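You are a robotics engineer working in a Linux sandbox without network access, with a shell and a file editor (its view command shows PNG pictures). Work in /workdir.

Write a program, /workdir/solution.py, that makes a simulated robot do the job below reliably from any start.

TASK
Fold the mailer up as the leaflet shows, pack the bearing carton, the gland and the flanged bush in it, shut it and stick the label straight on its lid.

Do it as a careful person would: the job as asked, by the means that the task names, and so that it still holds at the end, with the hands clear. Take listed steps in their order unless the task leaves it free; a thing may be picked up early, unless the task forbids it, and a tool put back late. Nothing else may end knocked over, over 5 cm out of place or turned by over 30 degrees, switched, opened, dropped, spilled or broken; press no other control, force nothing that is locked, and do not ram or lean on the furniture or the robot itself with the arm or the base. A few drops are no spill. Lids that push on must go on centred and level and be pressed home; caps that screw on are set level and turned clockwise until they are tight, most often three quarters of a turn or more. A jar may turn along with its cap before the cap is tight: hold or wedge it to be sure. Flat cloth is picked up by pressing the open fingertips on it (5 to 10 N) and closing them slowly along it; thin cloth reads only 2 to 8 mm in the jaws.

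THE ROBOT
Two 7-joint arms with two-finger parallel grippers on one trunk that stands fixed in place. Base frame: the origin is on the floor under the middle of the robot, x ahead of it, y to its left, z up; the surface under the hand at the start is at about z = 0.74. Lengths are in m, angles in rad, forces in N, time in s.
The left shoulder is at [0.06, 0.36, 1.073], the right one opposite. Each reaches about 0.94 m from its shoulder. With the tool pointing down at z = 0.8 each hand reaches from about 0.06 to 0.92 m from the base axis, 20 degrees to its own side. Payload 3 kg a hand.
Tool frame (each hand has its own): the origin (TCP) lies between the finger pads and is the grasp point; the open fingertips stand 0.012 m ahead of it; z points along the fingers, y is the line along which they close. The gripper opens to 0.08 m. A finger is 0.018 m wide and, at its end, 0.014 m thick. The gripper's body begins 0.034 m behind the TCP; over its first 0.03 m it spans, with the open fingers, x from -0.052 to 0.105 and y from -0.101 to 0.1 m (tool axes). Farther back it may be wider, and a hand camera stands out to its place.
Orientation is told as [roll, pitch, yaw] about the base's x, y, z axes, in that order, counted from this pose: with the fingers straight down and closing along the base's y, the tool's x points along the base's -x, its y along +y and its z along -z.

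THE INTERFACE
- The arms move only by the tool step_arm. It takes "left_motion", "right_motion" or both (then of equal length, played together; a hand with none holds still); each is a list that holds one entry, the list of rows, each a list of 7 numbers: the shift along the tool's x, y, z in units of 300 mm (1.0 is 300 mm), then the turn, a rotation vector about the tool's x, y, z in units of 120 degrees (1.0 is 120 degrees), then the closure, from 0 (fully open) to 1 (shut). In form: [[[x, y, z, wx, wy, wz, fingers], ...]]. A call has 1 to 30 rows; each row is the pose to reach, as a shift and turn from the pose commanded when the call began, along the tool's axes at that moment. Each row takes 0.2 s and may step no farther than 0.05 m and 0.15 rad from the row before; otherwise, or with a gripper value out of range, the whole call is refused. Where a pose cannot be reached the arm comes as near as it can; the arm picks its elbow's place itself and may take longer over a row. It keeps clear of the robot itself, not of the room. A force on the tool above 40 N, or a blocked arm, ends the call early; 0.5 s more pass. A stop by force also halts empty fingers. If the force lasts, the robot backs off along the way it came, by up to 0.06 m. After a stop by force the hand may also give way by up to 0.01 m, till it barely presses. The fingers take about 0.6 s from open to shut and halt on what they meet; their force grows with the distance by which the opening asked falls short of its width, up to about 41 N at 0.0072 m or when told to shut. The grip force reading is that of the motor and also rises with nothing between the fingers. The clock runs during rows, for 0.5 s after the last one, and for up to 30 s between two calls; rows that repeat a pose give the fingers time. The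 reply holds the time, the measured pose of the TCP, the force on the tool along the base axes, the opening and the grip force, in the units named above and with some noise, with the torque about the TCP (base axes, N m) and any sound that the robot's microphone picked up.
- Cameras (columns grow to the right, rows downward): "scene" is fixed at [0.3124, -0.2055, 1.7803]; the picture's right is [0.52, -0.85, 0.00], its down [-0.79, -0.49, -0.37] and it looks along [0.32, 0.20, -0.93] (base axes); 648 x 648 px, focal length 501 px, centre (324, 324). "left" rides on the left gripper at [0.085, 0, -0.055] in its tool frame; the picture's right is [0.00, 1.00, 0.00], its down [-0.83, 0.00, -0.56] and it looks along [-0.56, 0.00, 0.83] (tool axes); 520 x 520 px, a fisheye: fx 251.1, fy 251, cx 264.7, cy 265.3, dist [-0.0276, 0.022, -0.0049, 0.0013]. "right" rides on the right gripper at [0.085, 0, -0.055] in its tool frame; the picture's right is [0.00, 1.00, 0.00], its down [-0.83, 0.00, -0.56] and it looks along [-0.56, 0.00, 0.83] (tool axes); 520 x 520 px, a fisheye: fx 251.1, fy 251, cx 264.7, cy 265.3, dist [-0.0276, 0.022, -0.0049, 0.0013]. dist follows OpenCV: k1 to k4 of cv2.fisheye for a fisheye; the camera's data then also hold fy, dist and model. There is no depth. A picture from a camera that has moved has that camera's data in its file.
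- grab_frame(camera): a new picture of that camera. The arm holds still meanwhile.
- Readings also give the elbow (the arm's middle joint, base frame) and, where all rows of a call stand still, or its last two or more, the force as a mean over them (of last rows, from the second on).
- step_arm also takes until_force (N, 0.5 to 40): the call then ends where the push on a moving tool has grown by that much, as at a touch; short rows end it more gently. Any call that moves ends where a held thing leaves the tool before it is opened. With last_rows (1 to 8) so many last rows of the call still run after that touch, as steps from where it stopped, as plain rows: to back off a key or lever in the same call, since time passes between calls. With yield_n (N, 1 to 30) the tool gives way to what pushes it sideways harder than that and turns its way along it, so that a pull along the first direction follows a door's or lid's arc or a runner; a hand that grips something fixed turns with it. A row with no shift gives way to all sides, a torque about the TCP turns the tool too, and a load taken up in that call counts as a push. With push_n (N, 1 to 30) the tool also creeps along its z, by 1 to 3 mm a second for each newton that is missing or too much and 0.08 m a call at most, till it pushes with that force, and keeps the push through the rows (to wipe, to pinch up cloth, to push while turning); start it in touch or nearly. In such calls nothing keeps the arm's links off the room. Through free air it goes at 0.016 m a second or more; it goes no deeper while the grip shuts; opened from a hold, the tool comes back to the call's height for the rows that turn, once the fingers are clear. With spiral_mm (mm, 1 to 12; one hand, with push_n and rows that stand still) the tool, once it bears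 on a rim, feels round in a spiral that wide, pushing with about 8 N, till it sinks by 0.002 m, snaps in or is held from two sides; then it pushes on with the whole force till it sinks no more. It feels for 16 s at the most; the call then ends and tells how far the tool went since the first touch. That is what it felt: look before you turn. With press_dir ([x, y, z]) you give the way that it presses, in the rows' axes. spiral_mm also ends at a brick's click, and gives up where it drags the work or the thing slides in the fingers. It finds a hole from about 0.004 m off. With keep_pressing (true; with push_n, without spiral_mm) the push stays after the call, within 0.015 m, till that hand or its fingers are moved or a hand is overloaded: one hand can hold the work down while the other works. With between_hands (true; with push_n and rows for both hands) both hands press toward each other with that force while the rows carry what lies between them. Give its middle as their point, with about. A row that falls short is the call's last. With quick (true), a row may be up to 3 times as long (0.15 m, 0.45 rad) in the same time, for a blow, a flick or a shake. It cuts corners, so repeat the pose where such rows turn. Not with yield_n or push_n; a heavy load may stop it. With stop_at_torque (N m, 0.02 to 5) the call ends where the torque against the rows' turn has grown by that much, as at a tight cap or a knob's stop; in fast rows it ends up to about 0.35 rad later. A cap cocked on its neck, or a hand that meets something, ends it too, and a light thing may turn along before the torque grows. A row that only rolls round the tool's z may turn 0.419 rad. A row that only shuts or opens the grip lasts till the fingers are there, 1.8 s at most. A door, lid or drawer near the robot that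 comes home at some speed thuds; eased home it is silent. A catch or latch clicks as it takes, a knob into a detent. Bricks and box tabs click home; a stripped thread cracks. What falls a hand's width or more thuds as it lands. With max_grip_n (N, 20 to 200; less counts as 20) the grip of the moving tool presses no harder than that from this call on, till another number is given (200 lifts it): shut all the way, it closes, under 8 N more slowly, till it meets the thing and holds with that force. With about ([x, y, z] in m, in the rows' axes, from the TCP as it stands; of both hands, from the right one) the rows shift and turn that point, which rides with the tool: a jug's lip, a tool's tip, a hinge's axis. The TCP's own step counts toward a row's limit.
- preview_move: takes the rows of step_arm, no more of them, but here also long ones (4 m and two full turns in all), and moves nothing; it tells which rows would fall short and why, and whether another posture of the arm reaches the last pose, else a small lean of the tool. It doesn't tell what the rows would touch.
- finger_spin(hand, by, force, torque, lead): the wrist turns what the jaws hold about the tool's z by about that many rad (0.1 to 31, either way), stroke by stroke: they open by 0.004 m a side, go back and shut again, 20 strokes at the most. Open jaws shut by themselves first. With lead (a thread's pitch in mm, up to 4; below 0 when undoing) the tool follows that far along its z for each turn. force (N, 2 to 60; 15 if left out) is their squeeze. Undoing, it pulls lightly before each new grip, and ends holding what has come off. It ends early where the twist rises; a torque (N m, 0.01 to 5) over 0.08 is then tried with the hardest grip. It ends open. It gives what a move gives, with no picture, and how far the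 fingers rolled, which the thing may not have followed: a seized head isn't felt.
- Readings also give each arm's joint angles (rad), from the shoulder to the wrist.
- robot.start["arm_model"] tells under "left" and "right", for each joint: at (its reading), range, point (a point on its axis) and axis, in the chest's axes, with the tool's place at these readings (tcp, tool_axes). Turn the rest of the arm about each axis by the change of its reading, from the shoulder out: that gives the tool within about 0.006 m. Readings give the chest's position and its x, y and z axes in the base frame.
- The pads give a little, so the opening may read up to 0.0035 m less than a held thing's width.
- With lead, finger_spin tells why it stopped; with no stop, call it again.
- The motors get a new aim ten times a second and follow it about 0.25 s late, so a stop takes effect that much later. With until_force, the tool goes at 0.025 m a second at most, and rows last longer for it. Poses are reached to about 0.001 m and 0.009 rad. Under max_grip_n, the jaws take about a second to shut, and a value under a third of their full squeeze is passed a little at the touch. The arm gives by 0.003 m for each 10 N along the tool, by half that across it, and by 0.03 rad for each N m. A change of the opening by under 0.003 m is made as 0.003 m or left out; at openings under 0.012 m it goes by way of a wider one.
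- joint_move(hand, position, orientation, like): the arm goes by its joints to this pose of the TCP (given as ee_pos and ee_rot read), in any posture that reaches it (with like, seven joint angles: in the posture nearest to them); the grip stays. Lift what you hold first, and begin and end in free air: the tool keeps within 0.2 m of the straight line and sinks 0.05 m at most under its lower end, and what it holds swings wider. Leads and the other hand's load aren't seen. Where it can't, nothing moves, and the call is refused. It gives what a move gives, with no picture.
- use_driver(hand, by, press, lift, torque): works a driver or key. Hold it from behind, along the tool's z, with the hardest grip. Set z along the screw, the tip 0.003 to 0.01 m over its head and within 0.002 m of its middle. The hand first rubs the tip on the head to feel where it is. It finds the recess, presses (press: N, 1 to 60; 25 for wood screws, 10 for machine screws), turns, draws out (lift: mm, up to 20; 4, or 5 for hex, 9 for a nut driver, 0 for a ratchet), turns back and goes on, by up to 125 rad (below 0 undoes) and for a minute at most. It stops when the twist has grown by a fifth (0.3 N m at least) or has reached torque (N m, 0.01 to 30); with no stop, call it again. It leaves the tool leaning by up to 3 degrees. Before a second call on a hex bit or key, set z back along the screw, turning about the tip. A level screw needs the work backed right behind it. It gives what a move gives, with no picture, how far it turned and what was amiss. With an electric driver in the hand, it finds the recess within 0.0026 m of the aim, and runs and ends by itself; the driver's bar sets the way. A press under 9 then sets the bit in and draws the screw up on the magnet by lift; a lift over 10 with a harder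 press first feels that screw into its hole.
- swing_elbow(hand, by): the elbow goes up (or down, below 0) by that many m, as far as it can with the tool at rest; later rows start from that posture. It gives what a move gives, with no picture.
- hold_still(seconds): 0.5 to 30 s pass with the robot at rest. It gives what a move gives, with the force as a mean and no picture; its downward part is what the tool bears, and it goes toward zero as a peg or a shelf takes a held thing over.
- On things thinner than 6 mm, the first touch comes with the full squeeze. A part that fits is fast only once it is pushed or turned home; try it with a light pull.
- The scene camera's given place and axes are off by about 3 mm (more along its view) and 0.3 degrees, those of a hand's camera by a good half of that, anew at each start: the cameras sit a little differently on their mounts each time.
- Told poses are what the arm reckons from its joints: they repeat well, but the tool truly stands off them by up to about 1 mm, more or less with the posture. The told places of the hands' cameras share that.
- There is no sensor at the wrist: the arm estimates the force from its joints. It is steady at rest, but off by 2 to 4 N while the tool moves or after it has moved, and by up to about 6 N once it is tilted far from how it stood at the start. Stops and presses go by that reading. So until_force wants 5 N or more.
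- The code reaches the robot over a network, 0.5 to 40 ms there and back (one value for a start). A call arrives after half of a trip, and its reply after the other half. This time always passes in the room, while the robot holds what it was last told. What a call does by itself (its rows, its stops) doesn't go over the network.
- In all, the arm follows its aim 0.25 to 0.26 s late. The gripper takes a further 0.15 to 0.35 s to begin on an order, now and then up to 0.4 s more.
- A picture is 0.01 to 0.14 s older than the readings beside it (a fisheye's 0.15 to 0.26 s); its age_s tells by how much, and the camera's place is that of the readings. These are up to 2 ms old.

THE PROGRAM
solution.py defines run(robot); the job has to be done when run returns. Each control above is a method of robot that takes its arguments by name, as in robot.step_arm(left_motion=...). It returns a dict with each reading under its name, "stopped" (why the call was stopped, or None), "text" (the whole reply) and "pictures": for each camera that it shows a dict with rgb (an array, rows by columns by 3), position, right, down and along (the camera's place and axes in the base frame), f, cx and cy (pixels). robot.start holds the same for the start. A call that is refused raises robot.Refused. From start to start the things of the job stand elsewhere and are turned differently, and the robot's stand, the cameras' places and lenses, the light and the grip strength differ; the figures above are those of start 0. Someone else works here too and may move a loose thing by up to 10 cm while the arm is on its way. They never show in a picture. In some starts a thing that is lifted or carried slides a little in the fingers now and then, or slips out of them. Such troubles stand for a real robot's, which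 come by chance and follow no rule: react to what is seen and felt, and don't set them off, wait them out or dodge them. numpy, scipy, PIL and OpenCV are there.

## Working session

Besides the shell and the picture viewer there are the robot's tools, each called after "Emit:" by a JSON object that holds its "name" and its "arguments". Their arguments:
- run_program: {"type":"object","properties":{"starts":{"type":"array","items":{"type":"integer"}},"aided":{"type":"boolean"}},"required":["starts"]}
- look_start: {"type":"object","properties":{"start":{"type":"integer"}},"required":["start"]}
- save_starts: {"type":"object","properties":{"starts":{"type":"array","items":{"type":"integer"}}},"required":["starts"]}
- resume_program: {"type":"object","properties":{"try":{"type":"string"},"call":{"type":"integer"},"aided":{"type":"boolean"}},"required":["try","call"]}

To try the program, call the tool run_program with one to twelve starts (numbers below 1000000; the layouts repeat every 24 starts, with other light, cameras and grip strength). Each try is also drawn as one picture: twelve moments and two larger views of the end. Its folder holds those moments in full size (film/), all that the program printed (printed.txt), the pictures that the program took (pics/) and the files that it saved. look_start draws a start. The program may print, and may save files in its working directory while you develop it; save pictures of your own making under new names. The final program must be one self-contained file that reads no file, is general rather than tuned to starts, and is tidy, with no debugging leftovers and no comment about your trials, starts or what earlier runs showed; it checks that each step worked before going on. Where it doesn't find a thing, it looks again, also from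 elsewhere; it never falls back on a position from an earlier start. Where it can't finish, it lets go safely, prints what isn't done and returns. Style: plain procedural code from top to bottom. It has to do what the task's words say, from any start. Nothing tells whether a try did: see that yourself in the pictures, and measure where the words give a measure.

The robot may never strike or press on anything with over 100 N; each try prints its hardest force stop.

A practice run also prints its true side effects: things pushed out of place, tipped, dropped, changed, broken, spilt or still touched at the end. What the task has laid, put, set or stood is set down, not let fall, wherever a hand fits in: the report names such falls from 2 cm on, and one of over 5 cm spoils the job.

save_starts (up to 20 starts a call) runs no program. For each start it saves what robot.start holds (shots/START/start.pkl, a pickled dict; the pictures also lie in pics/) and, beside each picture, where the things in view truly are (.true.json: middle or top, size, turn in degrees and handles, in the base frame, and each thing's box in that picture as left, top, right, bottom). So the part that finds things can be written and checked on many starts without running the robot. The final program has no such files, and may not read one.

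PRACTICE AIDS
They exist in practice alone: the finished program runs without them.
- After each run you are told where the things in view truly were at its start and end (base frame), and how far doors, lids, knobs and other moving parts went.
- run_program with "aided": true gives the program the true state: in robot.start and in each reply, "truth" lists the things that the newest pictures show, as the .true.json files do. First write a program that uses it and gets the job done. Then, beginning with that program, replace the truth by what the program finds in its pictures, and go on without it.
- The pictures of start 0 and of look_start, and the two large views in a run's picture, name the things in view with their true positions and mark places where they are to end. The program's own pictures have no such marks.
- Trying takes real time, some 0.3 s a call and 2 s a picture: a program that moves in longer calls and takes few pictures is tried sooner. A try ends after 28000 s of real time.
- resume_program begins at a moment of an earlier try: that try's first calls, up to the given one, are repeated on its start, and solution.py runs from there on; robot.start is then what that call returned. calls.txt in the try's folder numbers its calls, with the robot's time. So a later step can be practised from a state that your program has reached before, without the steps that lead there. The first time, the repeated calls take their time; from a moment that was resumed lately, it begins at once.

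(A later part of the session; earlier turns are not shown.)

Emit:
{"name": "run_program", "arguments": {"starts": [249,258,262,240,241,242,243,244,245,246,247,248]}}

```text
start 249: the program ran to its end; ended at 627 s after 358 calls; force stops 1, the hardest at 42 N; side effects: none; picture: runs/160_start249/film.png
truly, at the start (base frame, m): mailer middle [0.34, -0.046, 0.741], turned -76.0 degrees; bearing carton middle [0.287, 0.299, 0.748], turned -15.0 degrees; mailer inside top [0.344, -0.045, 0.743], turned -76.0 degrees; gland middle [0.597, 0.372, 0.748], turned -167.0 degrees; flanged bush middle [0.483, 0.295, 0.749], turned 106.0 degrees; label middle [0.374, -0.368, 0.815], turned -79.0 degrees; mailer back wall middle [0.429, -0.023, 0.741], turned to -0.0 degrees (shut 90.0, open 0.0); mailer right back ear middle [0.457, -0.141, 0.741], turned to 0.0 degrees (shut 90.0, open 0.0); mailer right lid wing middle [0.544, -0.109, 0.741], turned to 0.0 degrees (shut 90.0, open 0.0); mailer lid middle [0.516, -0.001, 0.741], turned to -0.0 degrees (shut 90.0, open 0.0); mailer right outer wall middle [0.372, -0.173, 0.741], turned to -0.0 degrees (shut 90.0, open 0.0); mailer tuck flap middle [0.6, 0.02, 0.741], turned to -0.0 degrees (shut 90.0, open 0.0); mailer right wall top middle [0.381, -0.208, 0.741], turned to 0.0 degrees (shut 90.0, open 0.0); mailer left lid wing middle [0.489, 0.107, 0.741], turned to 0.0 degrees (shut 90.0, open 0.0); mailer left back ear middle [0.398, 0.094, 0.741], turned to 0.0 degrees (shut 90.0, open 0.0); mailer right inner wall middle [0.39, -0.242, 0.741], turned to 0.0 degrees (shut 90.0, open 0.0)
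truly, at the end (base frame, m): mailer middle [0.469, 0.222, 0.741], turned -91.0 degrees; bearing carton middle [0.463, 0.222, 0.751], turned -2.0 degrees; gland middle [0.442, 0.273, 0.751], turned -151.0 degrees; label middle [0.374, -0.368, 0.815], turned -79.0 degrees; label feeder middle [0.417, -0.36, 0.777], turned -79.0 degrees; mailer tuck flap middle [0.433, 0.222, 0.896], turned to 63.1 degrees (shut 90.0, open 0.0); mailer left outer wall middle [0.47, 0.32, 0.774], turned to 89.6 degrees (shut 90.0, open 0.0); mailer left inner wall middle [0.47, 0.313, 0.774], turned to 89.1 degrees (shut 90.0, open 0.0); mailer lid middle [0.494, 0.221, 0.854], turned to 34.2 degrees (shut 90.0, open 0.0); mailer front wall middle [0.41, 0.222, 0.774], turned to 89.4 degrees (shut 90.0, open 0.0); mailer right lid wing middle [0.474, 0.14, 0.84], turned to 103.2 degrees (shut 90.0, open 0.0); mailer right wall top middle [0.468, 0.126, 0.807], turned to 89.2 degrees (shut 90.0, open 0.0); mailer right outer wall middle [0.468, 0.123, 0.774], turned to 89.6 degrees (shut 90.0, open 0.0)
truly, parts that move: mailer back wall turns from 90 (shut) to 0 (open) degrees: -0 at the start, -0 to 91.2 on the way, 90.8 at the end; mailer right back ear turns from 90 (shut) to 0 (open) degrees: 0 at the start, 0 to 172 on the way, 89.5 at the end; mailer right lid wing turns from 90 (shut) to 0 (open) degrees: 0 at the start, 0 to 172 on the way, 103.2 at the end; mailer lid turns from 90 (shut) to 0 (open) degrees: -0 at the start, -2.4 to 62.6 on the way, 34.2 at the end; mailer right outer wall turns from 90 (shut) to 0 (open) degrees: -0 at the start, -0 to 90.4 on the way, 89.6 at the end; mailer tuck flap turns from 90 (shut) to 0 (open) degrees: -0 at the start, -1.3 to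 108.4 on the way, 63.1 at the end; mailer right wall top turns from 90 (shut) to 0 (open) degrees: 0 at the start, 0 to 98.9 on the way, 89.2 at the end; mailer left lid wing turns from 90 (shut) to 0 (open) degrees: 0 at the start, 0 to 172 on the way, 91.3 at the end
Stopped, as a move was stopped: stopped in row 5 (left hand): the force on the tool passed its limit at 42 N (the readings are from after the stop); the commanded pose is now the measured one. Not done: shutting the lid, sticking the label on.

start 258: the program ran to its end; ended at 747 s after 429 calls; force stops 0; side effects: none; picture: runs/160_start258/film.png
truly, at the start (base frame, m): mailer middle [0.572, -0.097, 0.742], turned -120.0 degrees; bearing carton middle [0.484, 0.208, 0.748], turned -147.0 degrees; mailer inside top [0.576, -0.099, 0.743], turned -120.0 degrees; gland middle [0.696, 0.124, 0.748], turned -111.0 degrees; flanged bush middle [0.722, 0.314, 0.749], turned -63.0 degrees; label middle [0.652, -0.385, 0.815], turned -114.0 degrees; mailer right outer wall middle [0.507, -0.21, 0.742], turned to 0.0 degrees (shut 90.0, open 0.0); mailer right wall top middle [0.489, -0.241, 0.742], turned to 0.0 degrees (shut 90.0, open 0.0); mailer right inner wall middle [0.472, -0.272, 0.742], turned to 0.0 degrees (shut 90.0, open 0.0); mailer right back ear middle [0.59, -0.247, 0.742], turned to 0.0 degrees (shut 90.0, open 0.0); mailer right front ear middle [0.434, -0.157, 0.741], turned to 0.0 degrees (shut 90.0, open 0.0); mailer left inner wall middle [0.673, 0.079, 0.742], turned to 0.0 degrees (shut 90.0, open 0.0); mailer left front ear middle [0.555, 0.053, 0.741], turned to -0.0 degrees (shut 90.0, open 0.0); mailer left wall top middle [0.656, 0.048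, 0.742], turned to 0.0 degrees (shut 90.0, open 0.0); mailer left outer wall middle [0.638, 0.017, 0.742], turned to 0.0 degrees (shut 90.0, open 0.0); mailer back wall middle [0.652, -0.142, 0.742], turned to -0.0 degrees (shut 90.0, open 0.0)
truly, at the end (base frame, m): mailer middle [0.521, 0.101, 0.741], turned -91.0 degrees; label middle [0.517, 0.101, 0.806], turned -90.0 degrees; mailer left wall top middle [0.522, 0.196, 0.807], turned to 89.4 degrees (shut 90.0, open 0.0); label feeder middle [0.691, -0.403, 0.777], turned -114.0 degrees; mailer left outer wall middle [0.522, 0.199, 0.774], turned to 89.6 degrees (shut 90.0, open 0.0); mailer left inner wall middle [0.522, 0.192, 0.775], turned to 90.0 degrees (shut 90.0, open 0.0); mailer left lid wing middle [0.523, 0.188, 0.78], turned to 90.9 degrees (shut 90.0, open 0.0); mailer lid middle [0.521, 0.101, 0.804], turned to 91.5 degrees (shut 90.0, open 0.0); mailer front wall middle [0.461, 0.101, 0.774], turned to 89.4 degrees (shut 90.0, open 0.0); mailer tuck flap middle [0.465, 0.101, 0.773], turned to 88.1 degrees (shut 90.0, open 0.0); mailer back wall middle [0.579, 0.1, 0.774], turned to 90.8 degrees (shut 90.0, open 0.0)
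truly, parts that move: mailer right outer wall turns from 90 (shut) to 0 (open) degrees: 0 at the start, 0 to 90.4 on the way, 89.6 at the end; mailer right wall top turns from 90 (shut) to 0 (open) degrees: 0 at the start, 0 to 99.2 on the way, 88.7 at the end; mailer right inner wall turns from 90 (shut) to 0 (open) degrees: 0 at the start, 0 to 107.7 on the way, 90.7 at the end; mailer right back ear turns from 90 (shut) to 0 (open) degrees: 0 at the start, 0 to 172 on the way, 89.5 at the end; mailer right front ear turns from 90 (shut) to 0 (open) degrees: 0 at the start, -17 to 170.2 on the way, 89.5 at the end; mailer left inner wall turns from 90 (shut) to 0 (open) degrees: 0 at the start, 0 to 110.9 on the way, 90 at the end; mailer left front ear turns from 90 (shut) to 0 (open) degrees: -0 at the start, -4.1 to 172 on the way, 89.5 at the end; mailer left wall top turns from 90 (shut) to 0 (open) degrees: 0 at the start, 0 to 99.2 on the way, 89.4 at the end
The mailer is folded, packed, shut and labelled.

start 262: the program ran to its end; ended at 760 s after 450 calls; force stops 1, the hardest at 40 N; side effects: none; picture: runs/160_start262/film.png
truly, at the start (base frame, m): mailer middle [0.638, 0.017, 0.741], turned 151.0 degrees; bearing carton middle [0.753, 0.386, 0.748], turned -136.0 degrees; mailer inside top [0.636, 0.013, 0.743], turned 151.0 degrees; gland middle [0.579, 0.36, 0.748], turned -62.0 degrees; flanged bush middle [0.793, 0.295, 0.749], turned 170.0 degrees; label middle [0.728, -0.355, 0.815], turned -82.0 degrees; mailer lid middle [0.551, -0.143, 0.741], turned to -0.0 degrees (shut 90.0, open 0.0); mailer left lid wing middle [0.648, -0.196, 0.741], turned to 0.0 degrees (shut 90.0, open 0.0); mailer tuck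 flap middle [0.509, -0.218, 0.741], turned to -0.0 degrees (shut 90.0, open 0.0); mailer back wall middle [0.594, -0.064, 0.741], turned to -0.0 degrees (shut 90.0, open 0.0); mailer left back ear middle [0.701, -0.121, 0.741], turned to 0.0 degrees (shut 90.0, open 0.0); mailer right lid wing middle [0.453, -0.09, 0.741], turned to 0.0 degrees (shut 90.0, open 0.0); mailer right back ear middle [0.488, -0.004, 0.741], turned to 0.0 degrees (shut 90.0, open 0.0); label feeder middle [0.77, -0.349, 0.777], turned -82.0 degrees; mailer right inner wall middle [0.461, 0.114, 0.741], turned to -0.0 degrees (shut 90.0, open 0.0); mailer right front ear middle [0.575, 0.154, 0.741], turned to -0.0 degrees (shut 90.0, open 0.0)
truly, at the end (base frame, m): mailer middle [0.577, 0.088, 0.741], turned -92.0 degrees; label middle [0.576, 0.086, 0.806], turned -92.0 degrees; mailer left wall top middle [0.581, 0.183, 0.807], turned to 90.1 degrees (shut 90.0, open 0.0); mailer left outer wall middle [0.581, 0.187, 0.774], turned to 89.6 degrees (shut 90.0, open 0.0); mailer left inner wall middle [0.58, 0.18, 0.775], turned to 89.3 degrees (shut 90.0, open 0.0); mailer left lid wing middle [0.581, 0.175, 0.78], turned to 90.6 degrees (shut 90.0, open 0.0); label feeder middle [0.77, -0.349, 0.777], turned -82.0 degrees; mailer lid middle [0.578, 0.088, 0.804], turned to 91.5 degrees (shut 90.0, open 0.0); mailer front wall middle [0.518, 0.09, 0.774], turned to 89.4 degrees (shut 90.0, open 0.0); mailer tuck flap middle [0.521, 0.09, 0.773], turned to 88.1 degrees (shut 90.0, open 0.0); mailer back wall middle [0.636, 0.086, 0.774], turned to 90.8 degrees (shut 90.0, open 0.0)
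truly, parts that move: mailer lid turns from 90 (shut) to 0 (open) degrees: -0 at the start, -2.3 to 91.5 on the way, 91.5 at the end; mailer left lid wing turns from 90 (shut) to 0 (open) degrees: 0 at the start, 0 to 172 on the way, 90.6 at the end; mailer tuck flap turns from 90 (shut) to 0 (open) degrees: -0 at the start, -0 to 109.8 on the way, 88.1 at the end; mailer back wall turns from 90 (shut) to 0 (open) degrees: -0 at the start, -0 to 91.2 on the way, 90.8 at the end; mailer left back ear turns from 90 (shut) to 0 (open) degrees: 0 at the start, 0 to 172 on the way, 89.5 at the end; mailer right lid wing turns from 90 (shut) to 0 (open) degrees: 0 at the start, 0 to 172 on the way, 103.2 at the end; mailer right back ear turns from 90 (shut) to 0 (open) degrees: 0 at the start, 0 to 172 on the way, 89.5 at the end; mailer right inner wall turns from 90 (shut) to 0 (open) degrees: -0 at the start, -0 to 107.6 on the way, 90.2 at the end
The mailer is folded, packed, shut and labelled.

start 240: the program ran to its end; ended at 707 s after 400 calls; force stops 1, the hardest at 40 N; side effects: none; picture: runs/160_start240/film.png
truly, at the start (base frame, m): mailer middle [0.538, -0.005, 0.741], turned -115.0 degrees; bearing carton middle [0.711, 0.175, 0.748], turned 6.0 degrees; mailer inside top [0.542, -0.007, 0.743], turned -115.0 degrees; gland middle [0.427, 0.275, 0.748], turned -87.0 degrees; flanged bush middle [0.621, 0.316, 0.749], turned 151.0 degrees; label middle [0.665, -0.417, 0.815], turned -54.0 degrees; mailer right back ear middle [0.569, -0.153, 0.741], turned to 0.0 degrees (shut 90.0, open 0.0); mailer right lid wing middle [0.657, -0.183, 0.741], turned to 0.0 degrees (shut 90.0, open 0.0); mailer back wall middle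 [0.622, -0.044, 0.741], turned to -0.0 degrees (shut 90.0, open 0.0); mailer lid middle [0.703, -0.081, 0.741], turned to -0.0 degrees (shut 90.0, open 0.0); mailer right outer wall middle [0.483, -0.124, 0.741], turned to -0.0 degrees (shut 90.0, open 0.0); mailer right wall top middle [0.468, -0.156, 0.741], turned to 0.0 degrees (shut 90.0, open 0.0); mailer right inner wall middle [0.453, -0.188, 0.741], turned to 0.0 degrees (shut 90.0, open 0.0); mailer tuck flap middle [0.781, -0.118, 0.741], turned to -0.0 degrees (shut 90.0, open 0.0); mailer left lid wing middle [0.75, 0.019, 0.741], turned to 0.0 degrees (shut 90.0, open 0.0); mailer right front ear middle [0.406, -0.077, 0.741], turned to -0.0 degrees (shut 90.0, open 0.0)
truly, at the end (base frame, m): mailer middle [0.489, 0.09, 0.741], turned -89.0 degrees; label middle [0.486, 0.087, 0.806], turned -89.0 degrees; mailer left wall top middle [0.487, 0.185, 0.807], turned to 83.9 degrees (shut 90.0, open 0.0); label feeder middle [0.7, -0.392, 0.777], turned -54.0 degrees; mailer left outer wall middle [0.487, 0.188, 0.774], turned to 89.6 degrees (shut 90.0, open 0.0); mailer left inner wall middle [0.487, 0.181, 0.775], turned to 95.4 degrees (shut 90.0, open 0.0); mailer left lid wing middle [0.488, 0.177, 0.78], turned to 90.4 degrees (shut 90.0, open 0.0); mailer lid middle [0.489, 0.09, 0.804], turned to 91.5 degrees (shut 90.0, open 0.0); mailer front wall middle [0.429, 0.089, 0.774], turned to 89.3 degrees (shut 90.0, open 0.0); mailer tuck flap middle [0.433, 0.089, 0.773], turned to 88.1 degrees (shut 90.0, open 0.0); mailer back wall middle [0.547, 0.091, 0.774], turned to 90.8 degrees (shut 90.0, open 0.0)
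truly, parts that move: mailer right back ear turns from 90 (shut) to 0 (open) degrees: 0 at the start, 0 to 172 on the way, 89.5 at the end; mailer right lid wing turns from 90 (shut) to 0 (open) degrees: 0 at the start, 0 to 172 on the way, 103.2 at the end; mailer back wall turns from 90 (shut) to 0 (open) degrees: -0 at the start, -0.1 to 91.2 on the way, 90.8 at the end; mailer lid turns from 90 (shut) to 0 (open) degrees: -0 at the start, -2.4 to 91.5 on the way, 91.5 at the end; mailer right outer wall turns from 90 (shut) to 0 (open) degrees: -0 at the start, -0 to 90.4 on the way, 89.6 at the end; mailer right wall top turns from 90 (shut) to 0 (open) degrees: 0 at the start, 0 to 98.9 on the way, 88.8 at the end; mailer right inner wall turns from 90 (shut) to 0 (open) degrees: 0 at the start, 0 to 108.3 on the way, 90.6 at the end; mailer tuck flap turns from 90 (shut) to 0 (open) degrees: -0 at the start, -0 to 107.1 on the way, 88.1 at the end
The mailer is folded, packed, shut and labelled.

start 241: the program ran to its end; ended at 729 s after 401 calls; force stops 0; side effects: none; picture: runs/160_start241/film.png
truly, at the start (base frame, m): mailer middle [0.579, -0.236, 0.741], turned -8.0 degrees; bearing carton middle [0.45, 0.166, 0.748], turned -34.0 degrees; mailer inside top [0.58, -0.232, 0.743], turned -8.0 degrees; gland middle [0.652, 0.284, 0.748], turned 131.0 degrees; flanged bush middle [0.396, 0.071, 0.749], turned 149.0 degrees; label middle [0.435, -0.415, 0.815], turned -119.0 degrees; mailer tuck flap middle [0.617, 0.029, 0.741], turned to -0.0 degrees (shut 90.0, open 0.0); mailer left outer wall middle [0.45, -0.218, 0.741], turned to -0.0 degrees (shut 90.0, open 0.0); mailer left front ear middle [0.447, -0.308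, 0.741], turned to -0.0 degrees (shut 90.0, open 0.0); mailer left wall top middle [0.414, -0.213, 0.741], turned to 0.0 degrees (shut 90.0, open 0.0); mailer left inner wall middle [0.379, -0.208, 0.741], turned to 0.0 degrees (shut 90.0, open 0.0); label feeder middle [0.473, -0.436, 0.777], turned -119.0 degrees; mailer front wall middle [0.567, -0.326, 0.741], turned to 0.0 degrees (shut 90.0, open 0.0); mailer left back ear middle [0.472, -0.13, 0.741], turned to 0.0 degrees (shut 90.0, open 0.0); mailer lid middle [0.605, -0.056, 0.741], turned to -0.0 degrees (shut 90.0, open 0.0); mailer left lid wing middle [0.495, -0.04, 0.741], turned to 0.0 degrees (shut 90.0, open 0.0)
truly, at the end (base frame, m): label middle [0.481, 0.09, 0.806], turned -89.0 degrees; label feeder middle [0.473, -0.436, 0.777], turned -119.0 degrees; mailer left wall top middle [0.481, 0.187, 0.807], turned to 89.6 degrees (shut 90.0, open 0.0); mailer left outer wall middle [0.481, 0.19, 0.774], turned to 89.6 degrees (shut 90.0, open 0.0); mailer left lid wing middle [0.483, 0.179, 0.78], turned to 89.8 degrees (shut 90.0, open 0.0); mailer left inner wall middle [0.481, 0.183, 0.775], turned to 89.8 degrees (shut 90.0, open 0.0); mailer lid middle [0.483, 0.092, 0.804], turned to 91.5 degrees (shut 90.0, open 0.0); mailer back wall middle [0.541, 0.093, 0.774], turned to 90.8 degrees (shut 90.0, open 0.0); mailer front wall middle [0.423, 0.091, 0.774], turned to 89.4 degrees (shut 90.0, open 0.0); mailer tuck flap middle [0.427, 0.091, 0.773], turned to 88.1 degrees (shut 90.0, open 0.0)
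truly, parts that move: mailer tuck flap turns from 90 (shut) to 0 (open) degrees: -0 at the start, -0 to 110.4 on the way, 88.1 at the end; mailer left outer wall turns from 90 (shut) to 0 (open) degrees: -0 at the start, -0 to 90.4 on the way, 89.6 at the end; mailer left front ear turns from 90 (shut) to 0 (open) degrees: -0 at the start, -1.2 to 171 on the way, 89.5 at the end; mailer left wall top turns from 90 (shut) to 0 (open) degrees: 0 at the start, 0 to 98.9 on the way, 89.6 at the end; mailer left inner wall turns from 90 (shut) to 0 (open) degrees: 0 at the start, 0 to 111 on the way, 89.8 at the end; mailer front wall turns from 90 (shut) to 0 (open) degrees: 0 at the start, 0 to 142 on the way, 89.4 at the end; mailer left back ear turns from 90 (shut) to 0 (open) degrees: 0 at the start, 0 to 172 on the way, 89.5 at the end; mailer lid turns from 90 (shut) to 0 (open) degrees: -0 at the start, -2.5 to 91.5 on the way, 91.5 at the end
The mailer is folded, packed, shut and labelled.

start 242: the program ran to its end; ended at 721 s after 426 calls; force stops 0; side effects: none; picture: runs/160_start242/film.png
truly, at the start (base frame, m): mailer middle [0.526, 0.071, 0.741], turned -106.0 degrees; bearing carton middle [0.702, 0.279, 0.748], turned 161.0 degrees; mailer inside top [0.53, 0.07, 0.743], turned -106.0 degrees; gland middle [0.41, 0.23, 0.748], turned 16.0 degrees; flanged bush middle [0.549, 0.328, 0.749], turned 136.0 degrees; label middle [0.701, -0.293, 0.815], turned -100.0 degrees; mailer right back ear middle [0.578, -0.071, 0.741], turned to 0.0 degrees (shut 90.0, open 0.0); mailer right lid wing middle [0.669, -0.087, 0.741], turned to 0.0 degrees (shut 90.0, open 0.0); mailer left inner wall middle [0.583, 0.265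, 0.741], turned to 0.0 degrees (shut 90.0, open 0.0); mailer left wall top middle [0.573, 0.231, 0.741], turned to 0.0 degrees (shut 90.0, open 0.0); mailer right wall top middle [0.479, -0.089, 0.741], turned to 0.0 degrees (shut 90.0, open 0.0); mailer left front ear middle [0.474, 0.213, 0.741], turned to -0.0 degrees (shut 90.0, open 0.0); mailer right outer wall middle [0.489, -0.054, 0.741], turned to -0.0 degrees (shut 90.0, open 0.0); mailer right inner wall middle [0.469, -0.123, 0.741], turned to 0.0 degrees (shut 90.0, open 0.0); mailer left outer wall middle [0.563, 0.197, 0.741], turned to -0.0 degrees (shut 90.0, open 0.0); mailer back wall middle [0.614, 0.045, 0.741], turned to -0.0 degrees (shut 90.0, open 0.0)
truly, at the end (base frame, m): mailer middle [0.489, 0.094, 0.741], turned -89.0 degrees; label middle [0.488, 0.091, 0.806], turned -89.0 degrees; mailer left wall top middle [0.487, 0.19, 0.807], turned to 89.5 degrees (shut 90.0, open 0.0); mailer left outer wall middle [0.487, 0.193, 0.774], turned to 89.6 degrees (shut 90.0, open 0.0); mailer left inner wall middle [0.487, 0.186, 0.775], turned to 89.9 degrees (shut 90.0, open 0.0); mailer left lid wing middle [0.488, 0.181, 0.78], turned to 90.8 degrees (shut 90.0, open 0.0); label feeder middle [0.743, -0.301, 0.777], turned -100.0 degrees; mailer lid middle [0.489, 0.094, 0.804], turned to 91.5 degrees (shut 90.0, open 0.0); mailer front wall middle [0.429, 0.093, 0.774], turned to 89.4 degrees (shut 90.0, open 0.0); mailer tuck flap middle [0.432, 0.094, 0.773], turned to 88.1 degrees (shut 90.0, open 0.0); mailer back wall middle [0.547, 0.095, 0.774], turned to 90.8 degrees (shut 90.0, open 0.0)
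truly, parts that move: mailer right back ear turns from 90 (shut) to 0 (open) degrees: 0 at the start, 0 to 172 on the way, 89.5 at the end; mailer right lid wing turns from 90 (shut) to 0 (open) degrees: 0 at the start, 0 to 172 on the way, 103.2 at the end; mailer left inner wall turns from 90 (shut) to 0 (open) degrees: 0 at the start, 0 to 106.1 on the way, 89.9 at the end; mailer left wall top turns from 90 (shut) to 0 (open) degrees: 0 at the start, 0 to 98 on the way, 89.5 at the end; mailer right wall top turns from 90 (shut) to 0 (open) degrees: 0 at the start, -0.1 to 99.1 on the way, 89.2 at the end; mailer left front ear turns from 90 (shut) to 0 (open) degrees: -0 at the start, -2.3 to 171.3 on the way, 89.5 at the end; mailer right outer wall turns from 90 (shut) to 0 (open) degrees: -0 at the start, -0 to 90.4 on the way, 89.6 at the end; mailer right inner wall turns from 90 (shut) to 0 (open) degrees: 0 at the start, 0 to 106.7 on the way, 90.1 at the end
The mailer is folded, packed, shut and labelled.

start 243: the program ran to its end; ended at 721 s after 416 calls; force stops 0; side effects: none; picture: runs/160_start243/film.png
truly, at the start (base frame, m): mailer middle [0.42, -0.025, 0.741], turned -78.0 degrees; bearing carton middle [0.373, 0.286, 0.748], turned 179.0 degrees; mailer inside top [0.424, -0.024, 0.743], turned -78.0 degrees; gland middle [0.671, 0.185, 0.748], turned 23.0 degrees; flanged bush middle [0.461, 0.268, 0.749], turned -13.0 degrees; label middle [0.624, -0.402, 0.815], turned -85.0 degrees; mailer right back ear middle [0.534, -0.125, 0.741], turned to 0.0 degrees (shut 90.0, open 0.0); mailer right inner wall middle [0.463, -0.223, 0.741], turned to 0.0 degrees (shut 90.0, open 0.0); mailer right wall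 top middle [0.455, -0.188, 0.741], turned to 0.0 degrees (shut 90.0, open 0.0); mailer right outer wall middle [0.448, -0.153, 0.741], turned to -0.0 degrees (shut 90.0, open 0.0); mailer right lid wing middle [0.622, -0.096, 0.741], turned to 0.0 degrees (shut 90.0, open 0.0); mailer back wall middle [0.51, -0.006, 0.741], turned to -0.0 degrees (shut 90.0, open 0.0); mailer right front ear middle [0.358, -0.162, 0.741], turned to -0.0 degrees (shut 90.0, open 0.0); label feeder middle [0.666, -0.399, 0.777], turned -85.0 degrees; mailer lid middle [0.598, 0.013, 0.741], turned to -0.0 degrees (shut 90.0, open 0.0); mailer left lid wing middle [0.575, 0.122, 0.741], turned to 0.0 degrees (shut 90.0, open 0.0)
truly, at the end (base frame, m): mailer middle [0.473, 0.092, 0.741], turned -91.0 degrees; label middle [0.473, 0.089, 0.806], turned -92.0 degrees; label feeder middle [0.666, -0.399, 0.777], turned -85.0 degrees; mailer left wall top middle [0.474, 0.187, 0.807], turned to 89.5 degrees (shut 90.0, open 0.0); mailer left outer wall middle [0.474, 0.191, 0.774], turned to 89.6 degrees (shut 90.0, open 0.0); mailer left inner wall middle [0.474, 0.183, 0.775], turned to 89.9 degrees (shut 90.0, open 0.0); mailer left lid wing middle [0.475, 0.179, 0.78], turned to 90.8 degrees (shut 90.0, open 0.0); mailer lid middle [0.473, 0.092, 0.804], turned to 91.5 degrees (shut 90.0, open 0.0); mailer back wall middle [0.531, 0.091, 0.774], turned to 90.8 degrees (shut 90.0, open 0.0); mailer front wall middle [0.413, 0.093, 0.774], turned to 89.3 degrees (shut 90.0, open 0.0); mailer tuck flap middle [0.416, 0.093, 0.773], turned to 88.1 degrees (shut 90.0, open 0.0)
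truly, parts that move: mailer right back ear turns from 90 (shut) to 0 (open) degrees: 0 at the start, 0 to 172 on the way, 89.5 at the end; mailer right inner wall turns from 90 (shut) to 0 (open) degrees: 0 at the start, 0 to 108 on the way, 90.3 at the end; mailer right wall top turns from 90 (shut) to 0 (open) degrees: 0 at the start, 0 to 99.3 on the way, 89.1 at the end; mailer right outer wall turns from 90 (shut) to 0 (open) degrees: -0 at the start, -0 to 90.4 on the way, 89.6 at the end; mailer right lid wing turns from 90 (shut) to 0 (open) degrees: 0 at the start, 0 to 172 on the way, 103.2 at the end; mailer back wall turns from 90 (shut) to 0 (open) degrees: -0 at the start, -0.1 to 91.2 on the way, 90.8 at the end; mailer right front ear turns from 90 (shut) to 0 (open) degrees: -0 at the start, -14.1 to 167.2 on the way, 89.5 at the end; mailer lid turns from 90 (shut) to 0 (open) degrees: -0 at the start, -2.3 to 91.5 on the way, 91.5 at the end
The mailer is folded, packed, shut and labelled.

start 244: the program ran to its end; ended at 693 s after 399 calls; force stops 0; side effects: none; picture: runs/160_start244/film.png
truly, at the start (base frame, m): mailer middle [0.451, -0.084, 0.741], turned -91.0 degrees; bearing carton middle [0.571, 0.138, 0.748], turned 106.0 degrees; mailer inside top [0.455, -0.084, 0.743], turned -91.0 degrees; gland middle [0.397, 0.25, 0.748], turned 152.0 degrees; flanged bush middle [0.311, 0.153, 0.749], turned 173.0 degrees; label middle [0.534, -0.365, 0.815], turned -95.0 degrees; mailer right back ear middle [0.539, -0.207, 0.741], turned to 0.0 degrees (shut 90.0, open 0.0); label feeder middle [0.576, -0.369, 0.777], turned -95.0 degrees; mailer right outer wall middle [0.448, -0.215, 0.741], turned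 to -0.0 degrees (shut 90.0, open 0.0); mailer right wall top middle [0.447, -0.25, 0.741], turned to 0.0 degrees (shut 90.0, open 0.0); mailer right lid wing middle [0.631, -0.199, 0.741], turned to 0.0 degrees (shut 90.0, open 0.0); mailer right inner wall middle [0.447, -0.286, 0.741], turned to 0.0 degrees (shut 90.0, open 0.0); mailer left inner wall middle [0.456, 0.118, 0.741], turned to 0.0 degrees (shut 90.0, open 0.0); mailer back wall middle [0.543, -0.086, 0.741], turned to -0.0 degrees (shut 90.0, open 0.0); mailer left wall top middle [0.455, 0.083, 0.741], turned to 0.0 degrees (shut 90.0, open 0.0); mailer left back ear middle [0.544, 0.036, 0.741], turned to 0.0 degrees (shut 90.0, open 0.0)
truly, at the end (base frame, m): mailer middle [0.466, 0.095, 0.741], turned -88.0 degrees; label middle [0.465, 0.093, 0.806], turned -88.0 degrees; label feeder middle [0.576, -0.369, 0.777], turned -95.0 degrees; mailer left wall top middle [0.463, 0.191, 0.807], turned to 88.5 degrees (shut 90.0, open 0.0); mailer left outer wall middle [0.463, 0.194, 0.774], turned to 89.6 degrees (shut 90.0, open 0.0); mailer left inner wall middle [0.463, 0.187, 0.775], turned to 90.8 degrees (shut 90.0, open 0.0); mailer left lid wing middle [0.465, 0.182, 0.78], turned to 90.4 degrees (shut 90.0, open 0.0); mailer lid middle [0.467, 0.095, 0.804], turned to 91.5 degrees (shut 90.0, open 0.0); mailer back wall middle [0.525, 0.097, 0.774], turned to 90.8 degrees (shut 90.0, open 0.0); mailer tuck flap middle [0.41, 0.094, 0.773], turned to 88.1 degrees (shut 90.0, open 0.0); mailer front wall middle [0.407, 0.093, 0.774], turned to 89.4 degrees (shut 90.0, open 0.0)
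truly, parts that move: mailer right back ear turns from 90 (shut) to 0 (open) degrees: 0 at the start, 0 to 171.8 on the way, 89.5 at the end; mailer right outer wall turns from 90 (shut) to 0 (open) degrees: -0 at the start, -0 to 90.4 on the way, 89.6 at the end; mailer right wall top turns from 90 (shut) to 0 (open) degrees: 0 at the start, 0 to 98.3 on the way, 88.9 at the end; mailer right lid wing turns from 90 (shut) to 0 (open) degrees: 0 at the start, 0 to 172 on the way, 103.2 at the end; mailer right inner wall turns from 90 (shut) to 0 (open) degrees: 0 at the start, 0 to 106.8 on the way, 90.5 at the end; mailer left inner wall turns from 90 (shut) to 0 (open) degrees: 0 at the start, 0 to 110.5 on the way, 90.8 at the end; mailer back wall turns from 90 (shut) to 0 (open) degrees: -0 at the start, -0 to 91.2 on the way, 90.8 at the end; mailer left wall top turns from 90 (shut) to 0 (open) degrees: 0 at the start, 0 to 98.1 on the way, 88.5 at the end
Trying another way, as it found no way there; nothing moved.
The mailer is folded, packed, shut and labelled.

start 245: the program ran to its end; ended at 732 s after 416 calls; force stops 0; side effects: none; picture: runs/160_start245/film.png
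truly, at the start (base frame, m): mailer middle [0.602, -0.041, 0.742], turned 98.0 degrees; bearing carton middle [0.725, 0.402, 0.748], turned 92.0 degrees; mailer inside top [0.598, -0.042, 0.743], turned 98.0 degrees; gland middle [0.616, 0.238, 0.748], turned -158.0 degrees; flanged bush middle [0.48, 0.274, 0.749], turned -9.0 degrees; label middle [0.556, -0.374, 0.815], turned -63.0 degrees; mailer right inner wall middle [0.574, 0.159, 0.742], turned to 0.0 degrees (shut 90.0, open 0.0); mailer left wall top middle [0.625, -0.206, 0.742], turned to -0.0 degrees (shut 90.0, open 0.0); mailer left outer wall middle [0.62, -0.171, 0.742], turned to 0.1 degrees (shut 90.0, open 0.0); label feeder middle [0.595, -0.355, 0.777], turned -63.0 degrees; mailer left inner wall middle [0.63, -0.241, 0.742], turned to -0.0 degrees (shut 90.0, open 0.0); mailer left back ear middle [0.53, -0.174, 0.742], turned to 0.0 degrees (shut 90.0, open 0.0); mailer right wall top middle [0.579, 0.124, 0.742], turned to -0.0 degrees (shut 90.0, open 0.0); mailer left front ear middle [0.708, -0.149, 0.742], turned to 0.0 degrees (shut 90.0, open 0.0); mailer left lid wing middle [0.437, -0.177, 0.742], turned to 0.0 degrees (shut 90.0, open 0.0); mailer right back ear middle [0.496, 0.066, 0.742], turned to 0.0 degrees (shut 90.0, open 0.0)
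truly, at the end (base frame, m): mailer middle [0.532, 0.101, 0.741], turned -90.0 degrees; label middle [0.532, 0.098, 0.806], turned -90.0 degrees; label feeder middle [0.595, -0.355, 0.777], turned -63.0 degrees; mailer left wall top middle [0.532, 0.196, 0.807], turned to 89.2 degrees (shut 90.0, open 0.0); mailer left outer wall middle [0.532, 0.2, 0.774], turned to 89.6 degrees (shut 90.0, open 0.0); mailer left inner wall middle [0.532, 0.193, 0.775], turned to 90.2 degrees (shut 90.0, open 0.0); mailer left lid wing middle [0.533, 0.188, 0.78], turned to 90.4 degrees (shut 90.0, open 0.0); mailer lid middle [0.533, 0.101, 0.804], turned to 91.5 degrees (shut 90.0, open 0.0); mailer front wall middle [0.473, 0.101, 0.774], turned to 89.3 degrees (shut 90.0, open 0.0); mailer tuck flap middle [0.476, 0.101, 0.773], turned to 88.1 degrees (shut 90.0, open 0.0); mailer back wall middle [0.591, 0.101, 0.774], turned to 90.8 degrees (shut 90.0, open 0.0)
truly, parts that move: mailer right inner wall turns from 90 (shut) to 0 (open) degrees: 0 at the start, 0 to 109.7 on the way, 90.6 at the end; mailer left wall top turns from 90 (shut) to 0 (open) degrees: -0 at the start, -0 to 99.1 on the way, 89.2 at the end; mailer left outer wall turns from 90 (shut) to 0 (open) degrees: 0.1 at the start, 0 to 90.4 on the way, 89.6 at the end; mailer left inner wall turns from 90 (shut) to 0 (open) degrees: -0 at the start, -0 to 109.6 on the way, 90.2 at the end; mailer left back ear turns from 90 (shut) to 0 (open) degrees: 0 at the start, 0 to 172 on the way, 89.5 at the end; mailer right wall top turns from 90 (shut) to 0 (open) degrees: -0 at the start, -0 to 99.2 on the way, 88.8 at the end; mailer left front ear turns from 90 (shut) to 0 (open) degrees: 0 at the start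, -3 to 170.5 on the way, 89.5 at the end; mailer left lid wing turns from 90 (shut) to 0 (open) degrees: 0 at the start, 0 to 172 on the way, 90.4 at the end
The mailer is folded, packed, shut and labelled.

start 246: the program ran to its end; ended at 719 s after 410 calls; force stops 0; side effects: none; picture: runs/160_start246/film.png
truly, at the start (base frame, m): mailer middle [0.609, -0.037, 0.741], turned -23.0 degrees; bearing carton middle [0.514, 0.452, 0.748], turned -117.0 degrees; mailer inside top [0.611, -0.033, 0.743], turned -23.0 degrees; gland middle [0.642, 0.343, 0.748], turned -142.0 degrees; flanged bush middle [0.501, 0.258, 0.749], turned -94.0 degrees; label middle [0.665, -0.33, 0.815], turned -58.0 degrees; label feeder middle [0.702, -0.307, 0.777], turned -58.0 degrees; mailer right front ear middle [0.686, -0.167, 0.741], turned to -0.0 degrees (shut 90.0, open 0.0); mailer front wall middle [0.574, -0.121, 0.741], turned to 0.0 degrees (shut 90.0, open 0.0); mailer left lid wing middle [0.577, 0.174, 0.741], turned to 0.0 degrees (shut 90.0, open 0.0); mailer right outer wall middle [0.73, -0.088, 0.741], turned to -0.0 degrees (shut 90.0, open 0.0); mailer left back ear middle [0.532, 0.093, 0.741], turned to 0.0 degrees (shut 90.0, open 0.0); mailer right wall top middle [0.763, -0.102, 0.741], turned to 0.0 degrees (shut 90.0, open 0.0); mailer right inner wall middle [0.795, -0.116, 0.741], turned to 0.0 degrees (shut 90.0, open 0.0); mailer left front ear middle [0.462, -0.073, 0.741], turned to -0.0 degrees (shut 90.0, open 0.0); mailer left inner wall middle [0.423, 0.042, 0.741], turned to -0.0 degrees (shut 90.0, open 0.0)
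truly, at the end (base frame, m): mailer middle [0.528, 0.12, 0.741], turned -91.0 degrees; label middle [0.528, 0.117, 0.806], turned -92.0 degrees; mailer left wall top middle [0.53, 0.215, 0.807], turned to 88.8 degrees (shut 90.0, open 0.0); mailer left outer wall middle [0.53, 0.218, 0.774], turned to 89.6 degrees (shut 90.0, open 0.0); mailer left lid wing middle [0.531, 0.206, 0.78], turned to 90.5 degrees (shut 90.0, open 0.0); mailer left inner wall middle [0.53, 0.211, 0.775], turned to 90.5 degrees (shut 90.0, open 0.0); label feeder middle [0.702, -0.307, 0.777], turned -58.0 degrees; mailer lid middle [0.529, 0.12, 0.804], turned to 91.5 degrees (shut 90.0, open 0.0); mailer front wall middle [0.469, 0.121, 0.774], turned to 89.4 degrees (shut 90.0, open 0.0); mailer tuck flap middle [0.472, 0.121, 0.773], turned to 88.1 degrees (shut 90.0, open 0.0); mailer back wall middle [0.586, 0.118, 0.774], turned to 90.8 degrees (shut 90.0, open 0.0); mailer right wall top middle [0.526, 0.025, 0.807], turned to 88.8 degrees (shut 90.0, open 0.0)
truly, parts that move: mailer right front ear turns from 90 (shut) to 0 (open) degrees: -0 at the start, -16.2 to 172 on the way, 89.5 at the end; mailer front wall turns from 90 (shut) to 0 (open) degrees: 0 at the start, 0 to 142.6 on the way, 89.4 at the end; mailer left lid wing turns from 90 (shut) to 0 (open) degrees: 0 at the start, 0 to 172 on the way, 90.5 at the end; mailer right outer wall turns from 90 (shut) to 0 (open) degrees: -0 at the start, -0 to 90.4 on the way, 89.6 at the end; mailer left back ear turns from 90 (shut) to 0 (open) degrees: 0 at the start, 0 to 172 on the way, 89.5 at the end; mailer right wall top turns from 90 (shut) to 0 (open) degrees: 0 at the start, 0 to 99.1 on the way, 88.8 at the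 end; mailer right inner wall turns from 90 (shut) to 0 (open) degrees: 0 at the start, 0 to 110.4 on the way, 90.6 at the end; mailer left front ear turns from 90 (shut) to 0 (open) degrees: -0 at the start, -2.9 to 172 on the way, 89.5 at the end
The mailer is folded, packed, shut and labelled.

start 247: the program ran to its end; ended at 722 s after 407 calls; force stops 0; side effects: none; picture: runs/160_start247/film.png
truly, at the start (base frame, m): mailer middle [0.478, 0.029, 0.741], turned -155.0 degrees; bearing carton middle [0.515, 0.269, 0.748], turned 4.0 degrees; mailer inside top [0.48, 0.025, 0.743], turned -155.0 degrees; gland middle [0.583, 0.348, 0.748], turned -145.0 degrees; flanged bush middle [0.41, 0.201, 0.749], turned 53.0 degrees; label middle [0.452, -0.41, 0.815], turned -89.0 degrees; mailer left front ear middle [0.55, 0.162, 0.741], turned to -0.0 degrees (shut 90.0, open 0.0); mailer left lid wing middle [0.655, -0.09, 0.741], turned to 0.0 degrees (shut 90.0, open 0.0); mailer tuck flap middle [0.591, -0.214, 0.741], turned to -0.0 degrees (shut 90.0, open 0.0); mailer lid middle [0.554, -0.136, 0.741], turned to -0.0 degrees (shut 90.0, open 0.0); mailer left inner wall middle [0.661, 0.114, 0.741], turned to 0.0 degrees (shut 90.0, open 0.0); mailer left wall top middle [0.629, 0.099, 0.741], turned to 0.0 degrees (shut 90.0, open 0.0); mailer left outer wall middle [0.597, 0.084, 0.741], turned to -0.0 degrees (shut 90.0, open 0.0); leaflet middle [0.893, -0.082, 0.873], turned -95.0 degrees; mailer left back ear middle [0.626, -0.002, 0.741], turned to 0.0 degrees (shut 90.0, open 0.0); mailer front wall middle [0.44, 0.112, 0.741], turned to 0.0 degrees (shut 90.0, open 0.0)
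truly, at the end (base frame, m): label middle [0.494, 0.088, 0.806], turned -92.0 degrees; label feeder middle [0.495, -0.409, 0.777], turned -89.0 degrees; mailer left wall top middle [0.497, 0.186, 0.807], turned to 89.3 degrees (shut 90.0, open 0.0); mailer left outer wall middle [0.497, 0.189, 0.774], turned to 89.6 degrees (shut 90.0, open 0.0); mailer left inner wall middle [0.497, 0.182, 0.775], turned to 90.0 degrees (shut 90.0, open 0.0); mailer left lid wing middle [0.498, 0.177, 0.78], turned to 90.7 degrees (shut 90.0, open 0.0); mailer lid middle [0.495, 0.091, 0.804], turned to 91.5 degrees (shut 90.0, open 0.0); mailer front wall middle [0.435, 0.093, 0.774], turned to 89.4 degrees (shut 90.0, open 0.0); mailer tuck flap middle [0.438, 0.093, 0.773], turned to 88.1 degrees (shut 90.0, open 0.0); mailer back wall middle [0.552, 0.089, 0.774], turned to 90.8 degrees (shut 90.0, open 0.0)
truly, parts that move: mailer left front ear turns from 90 (shut) to 0 (open) degrees: -0 at the start, -3.1 to 170.3 on the way, 89.5 at the end; mailer left lid wing turns from 90 (shut) to 0 (open) degrees: 0 at the start, 0 to 172 on the way, 90.7 at the end; mailer tuck flap turns from 90 (shut) to 0 (open) degrees: -0 at the start, -0 to 106.6 on the way, 88.1 at the end; mailer lid turns from 90 (shut) to 0 (open) degrees: -0 at the start, -2.5 to 91.5 on the way, 91.5 at the end; mailer left inner wall turns from 90 (shut) to 0 (open) degrees: 0 at the start, 0 to 108.7 on the way, 90 at the end; mailer left wall top turns from 90 (shut) to 0 (open) degrees: 0 at the start, 0 to 98.2 on the way, 89.3 at the end; mailer left outer wall turns from 90 (shut) to 0 (open) degrees: -0 at the start, -0 to 90.4 on the way, 89.6 at the end; mailer left back ear turns from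 90 (shut) to 0 (open) degrees: 0 at the start, 0 to 172 on the way, 89.5 at the end
The mailer is folded, packed, shut and labelled.

start 248: the program ran to its end; ended at 728 s after 419 calls; force stops 0; side effects: none; picture: runs/160_start248/film.png
truly, at the start (base frame, m): mailer middle [0.374, -0.058, 0.741], turned -84.0 degrees; bearing carton middle [0.39, 0.258, 0.748], turned -103.0 degrees; mailer inside top [0.378, -0.058, 0.743], turned -84.0 degrees; gland middle [0.359, 0.349, 0.748], turned -136.0 degrees; flanged bush middle [0.485, 0.229, 0.749], turned -106.0 degrees; label middle [0.595, -0.417, 0.815], turned -64.0 degrees; mailer right back ear middle [0.477, -0.168, 0.741], turned to 0.0 degrees (shut 90.0, open 0.0); mailer right lid wing middle [0.567, -0.148, 0.741], turned to 0.0 degrees (shut 90.0, open 0.0); mailer left inner wall middle [0.351, 0.143, 0.741], turned to 0.0 degrees (shut 90.0, open 0.0); mailer left wall top middle [0.355, 0.108, 0.741], turned to 0.0 degrees (shut 90.0, open 0.0); mailer right outer wall middle [0.389, -0.188, 0.741], turned to -0.0 degrees (shut 90.0, open 0.0); mailer right wall top middle [0.393, -0.224, 0.741], turned to 0.0 degrees (shut 90.0, open 0.0); mailer left back ear middle [0.45, 0.073, 0.741], turned to 0.0 degrees (shut 90.0, open 0.0); mailer right inner wall middle [0.397, -0.259, 0.741], turned to 0.0 degrees (shut 90.0, open 0.0); mailer lid middle [0.554, -0.038, 0.741], turned to -0.0 degrees (shut 90.0, open 0.0); mailer back wall middle [0.465, -0.048, 0.741], turned to -0.0 degrees (shut 90.0, open 0.0)
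truly, at the end (base frame, m): mailer middle [0.477, 0.088, 0.741], turned -92.0 degrees; label middle [0.477, 0.085, 0.806], turned -92.0 degrees; label feeder middle [0.634, -0.398, 0.777], turned -64.0 degrees; mailer left wall top middle [0.48, 0.184, 0.807], turned to 89.4 degrees (shut 90.0, open 0.0); mailer left outer wall middle [0.48, 0.187, 0.774], turned to 89.6 degrees (shut 90.0, open 0.0); mailer left inner wall middle [0.48, 0.18, 0.775], turned to 89.9 degrees (shut 90.0, open 0.0); mailer left lid wing middle [0.481, 0.175, 0.78], turned to 90.0 degrees (shut 90.0, open 0.0); mailer lid middle [0.478, 0.088, 0.804], turned to 91.5 degrees (shut 90.0, open 0.0); mailer front wall middle [0.418, 0.091, 0.774], turned to 89.4 degrees (shut 90.0, open 0.0); mailer tuck flap middle [0.421, 0.09, 0.773], turned to 88.1 degrees (shut 90.0, open 0.0); mailer back wall middle [0.535, 0.086, 0.774], turned to 90.8 degrees (shut 90.0, open 0.0)
truly, parts that move: mailer right back ear turns from 90 (shut) to 0 (open) degrees: 0 at the start, 0 to 172 on the way, 89.5 at the end; mailer right lid wing turns from 90 (shut) to 0 (open) degrees: 0 at the start, 0 to 172 on the way, 103.2 at the end; mailer left inner wall turns from 90 (shut) to 0 (open) degrees: 0 at the start, 0 to 108.3 on the way, 89.9 at the end; mailer left wall top turns from 90 (shut) to 0 (open) degrees: 0 at the start, 0 to 98.9 on the way, 89.4 at the end; mailer right outer wall turns from 90 (shut) to 0 (open) degrees: -0 at the start, -0 to 90.4 on the way, 89.6 at the end; mailer right wall top turns from 90 (shut) to 0 (open) degrees: 0 at the start, 0 to 99.1 on the way, 88.9 at the end; mailer left back ear turns from 90 (shut) to 0 (open) degrees: 0 at the start, 0 to 172 on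 the way, 89.5 at the end; mailer right inner wall turns from 90 (shut) to 0 (open) degrees: 0 at the start, 0 to 108.3 on the way, 90.5 at the end
The mailer is folded, packed, shut and labelled.
```

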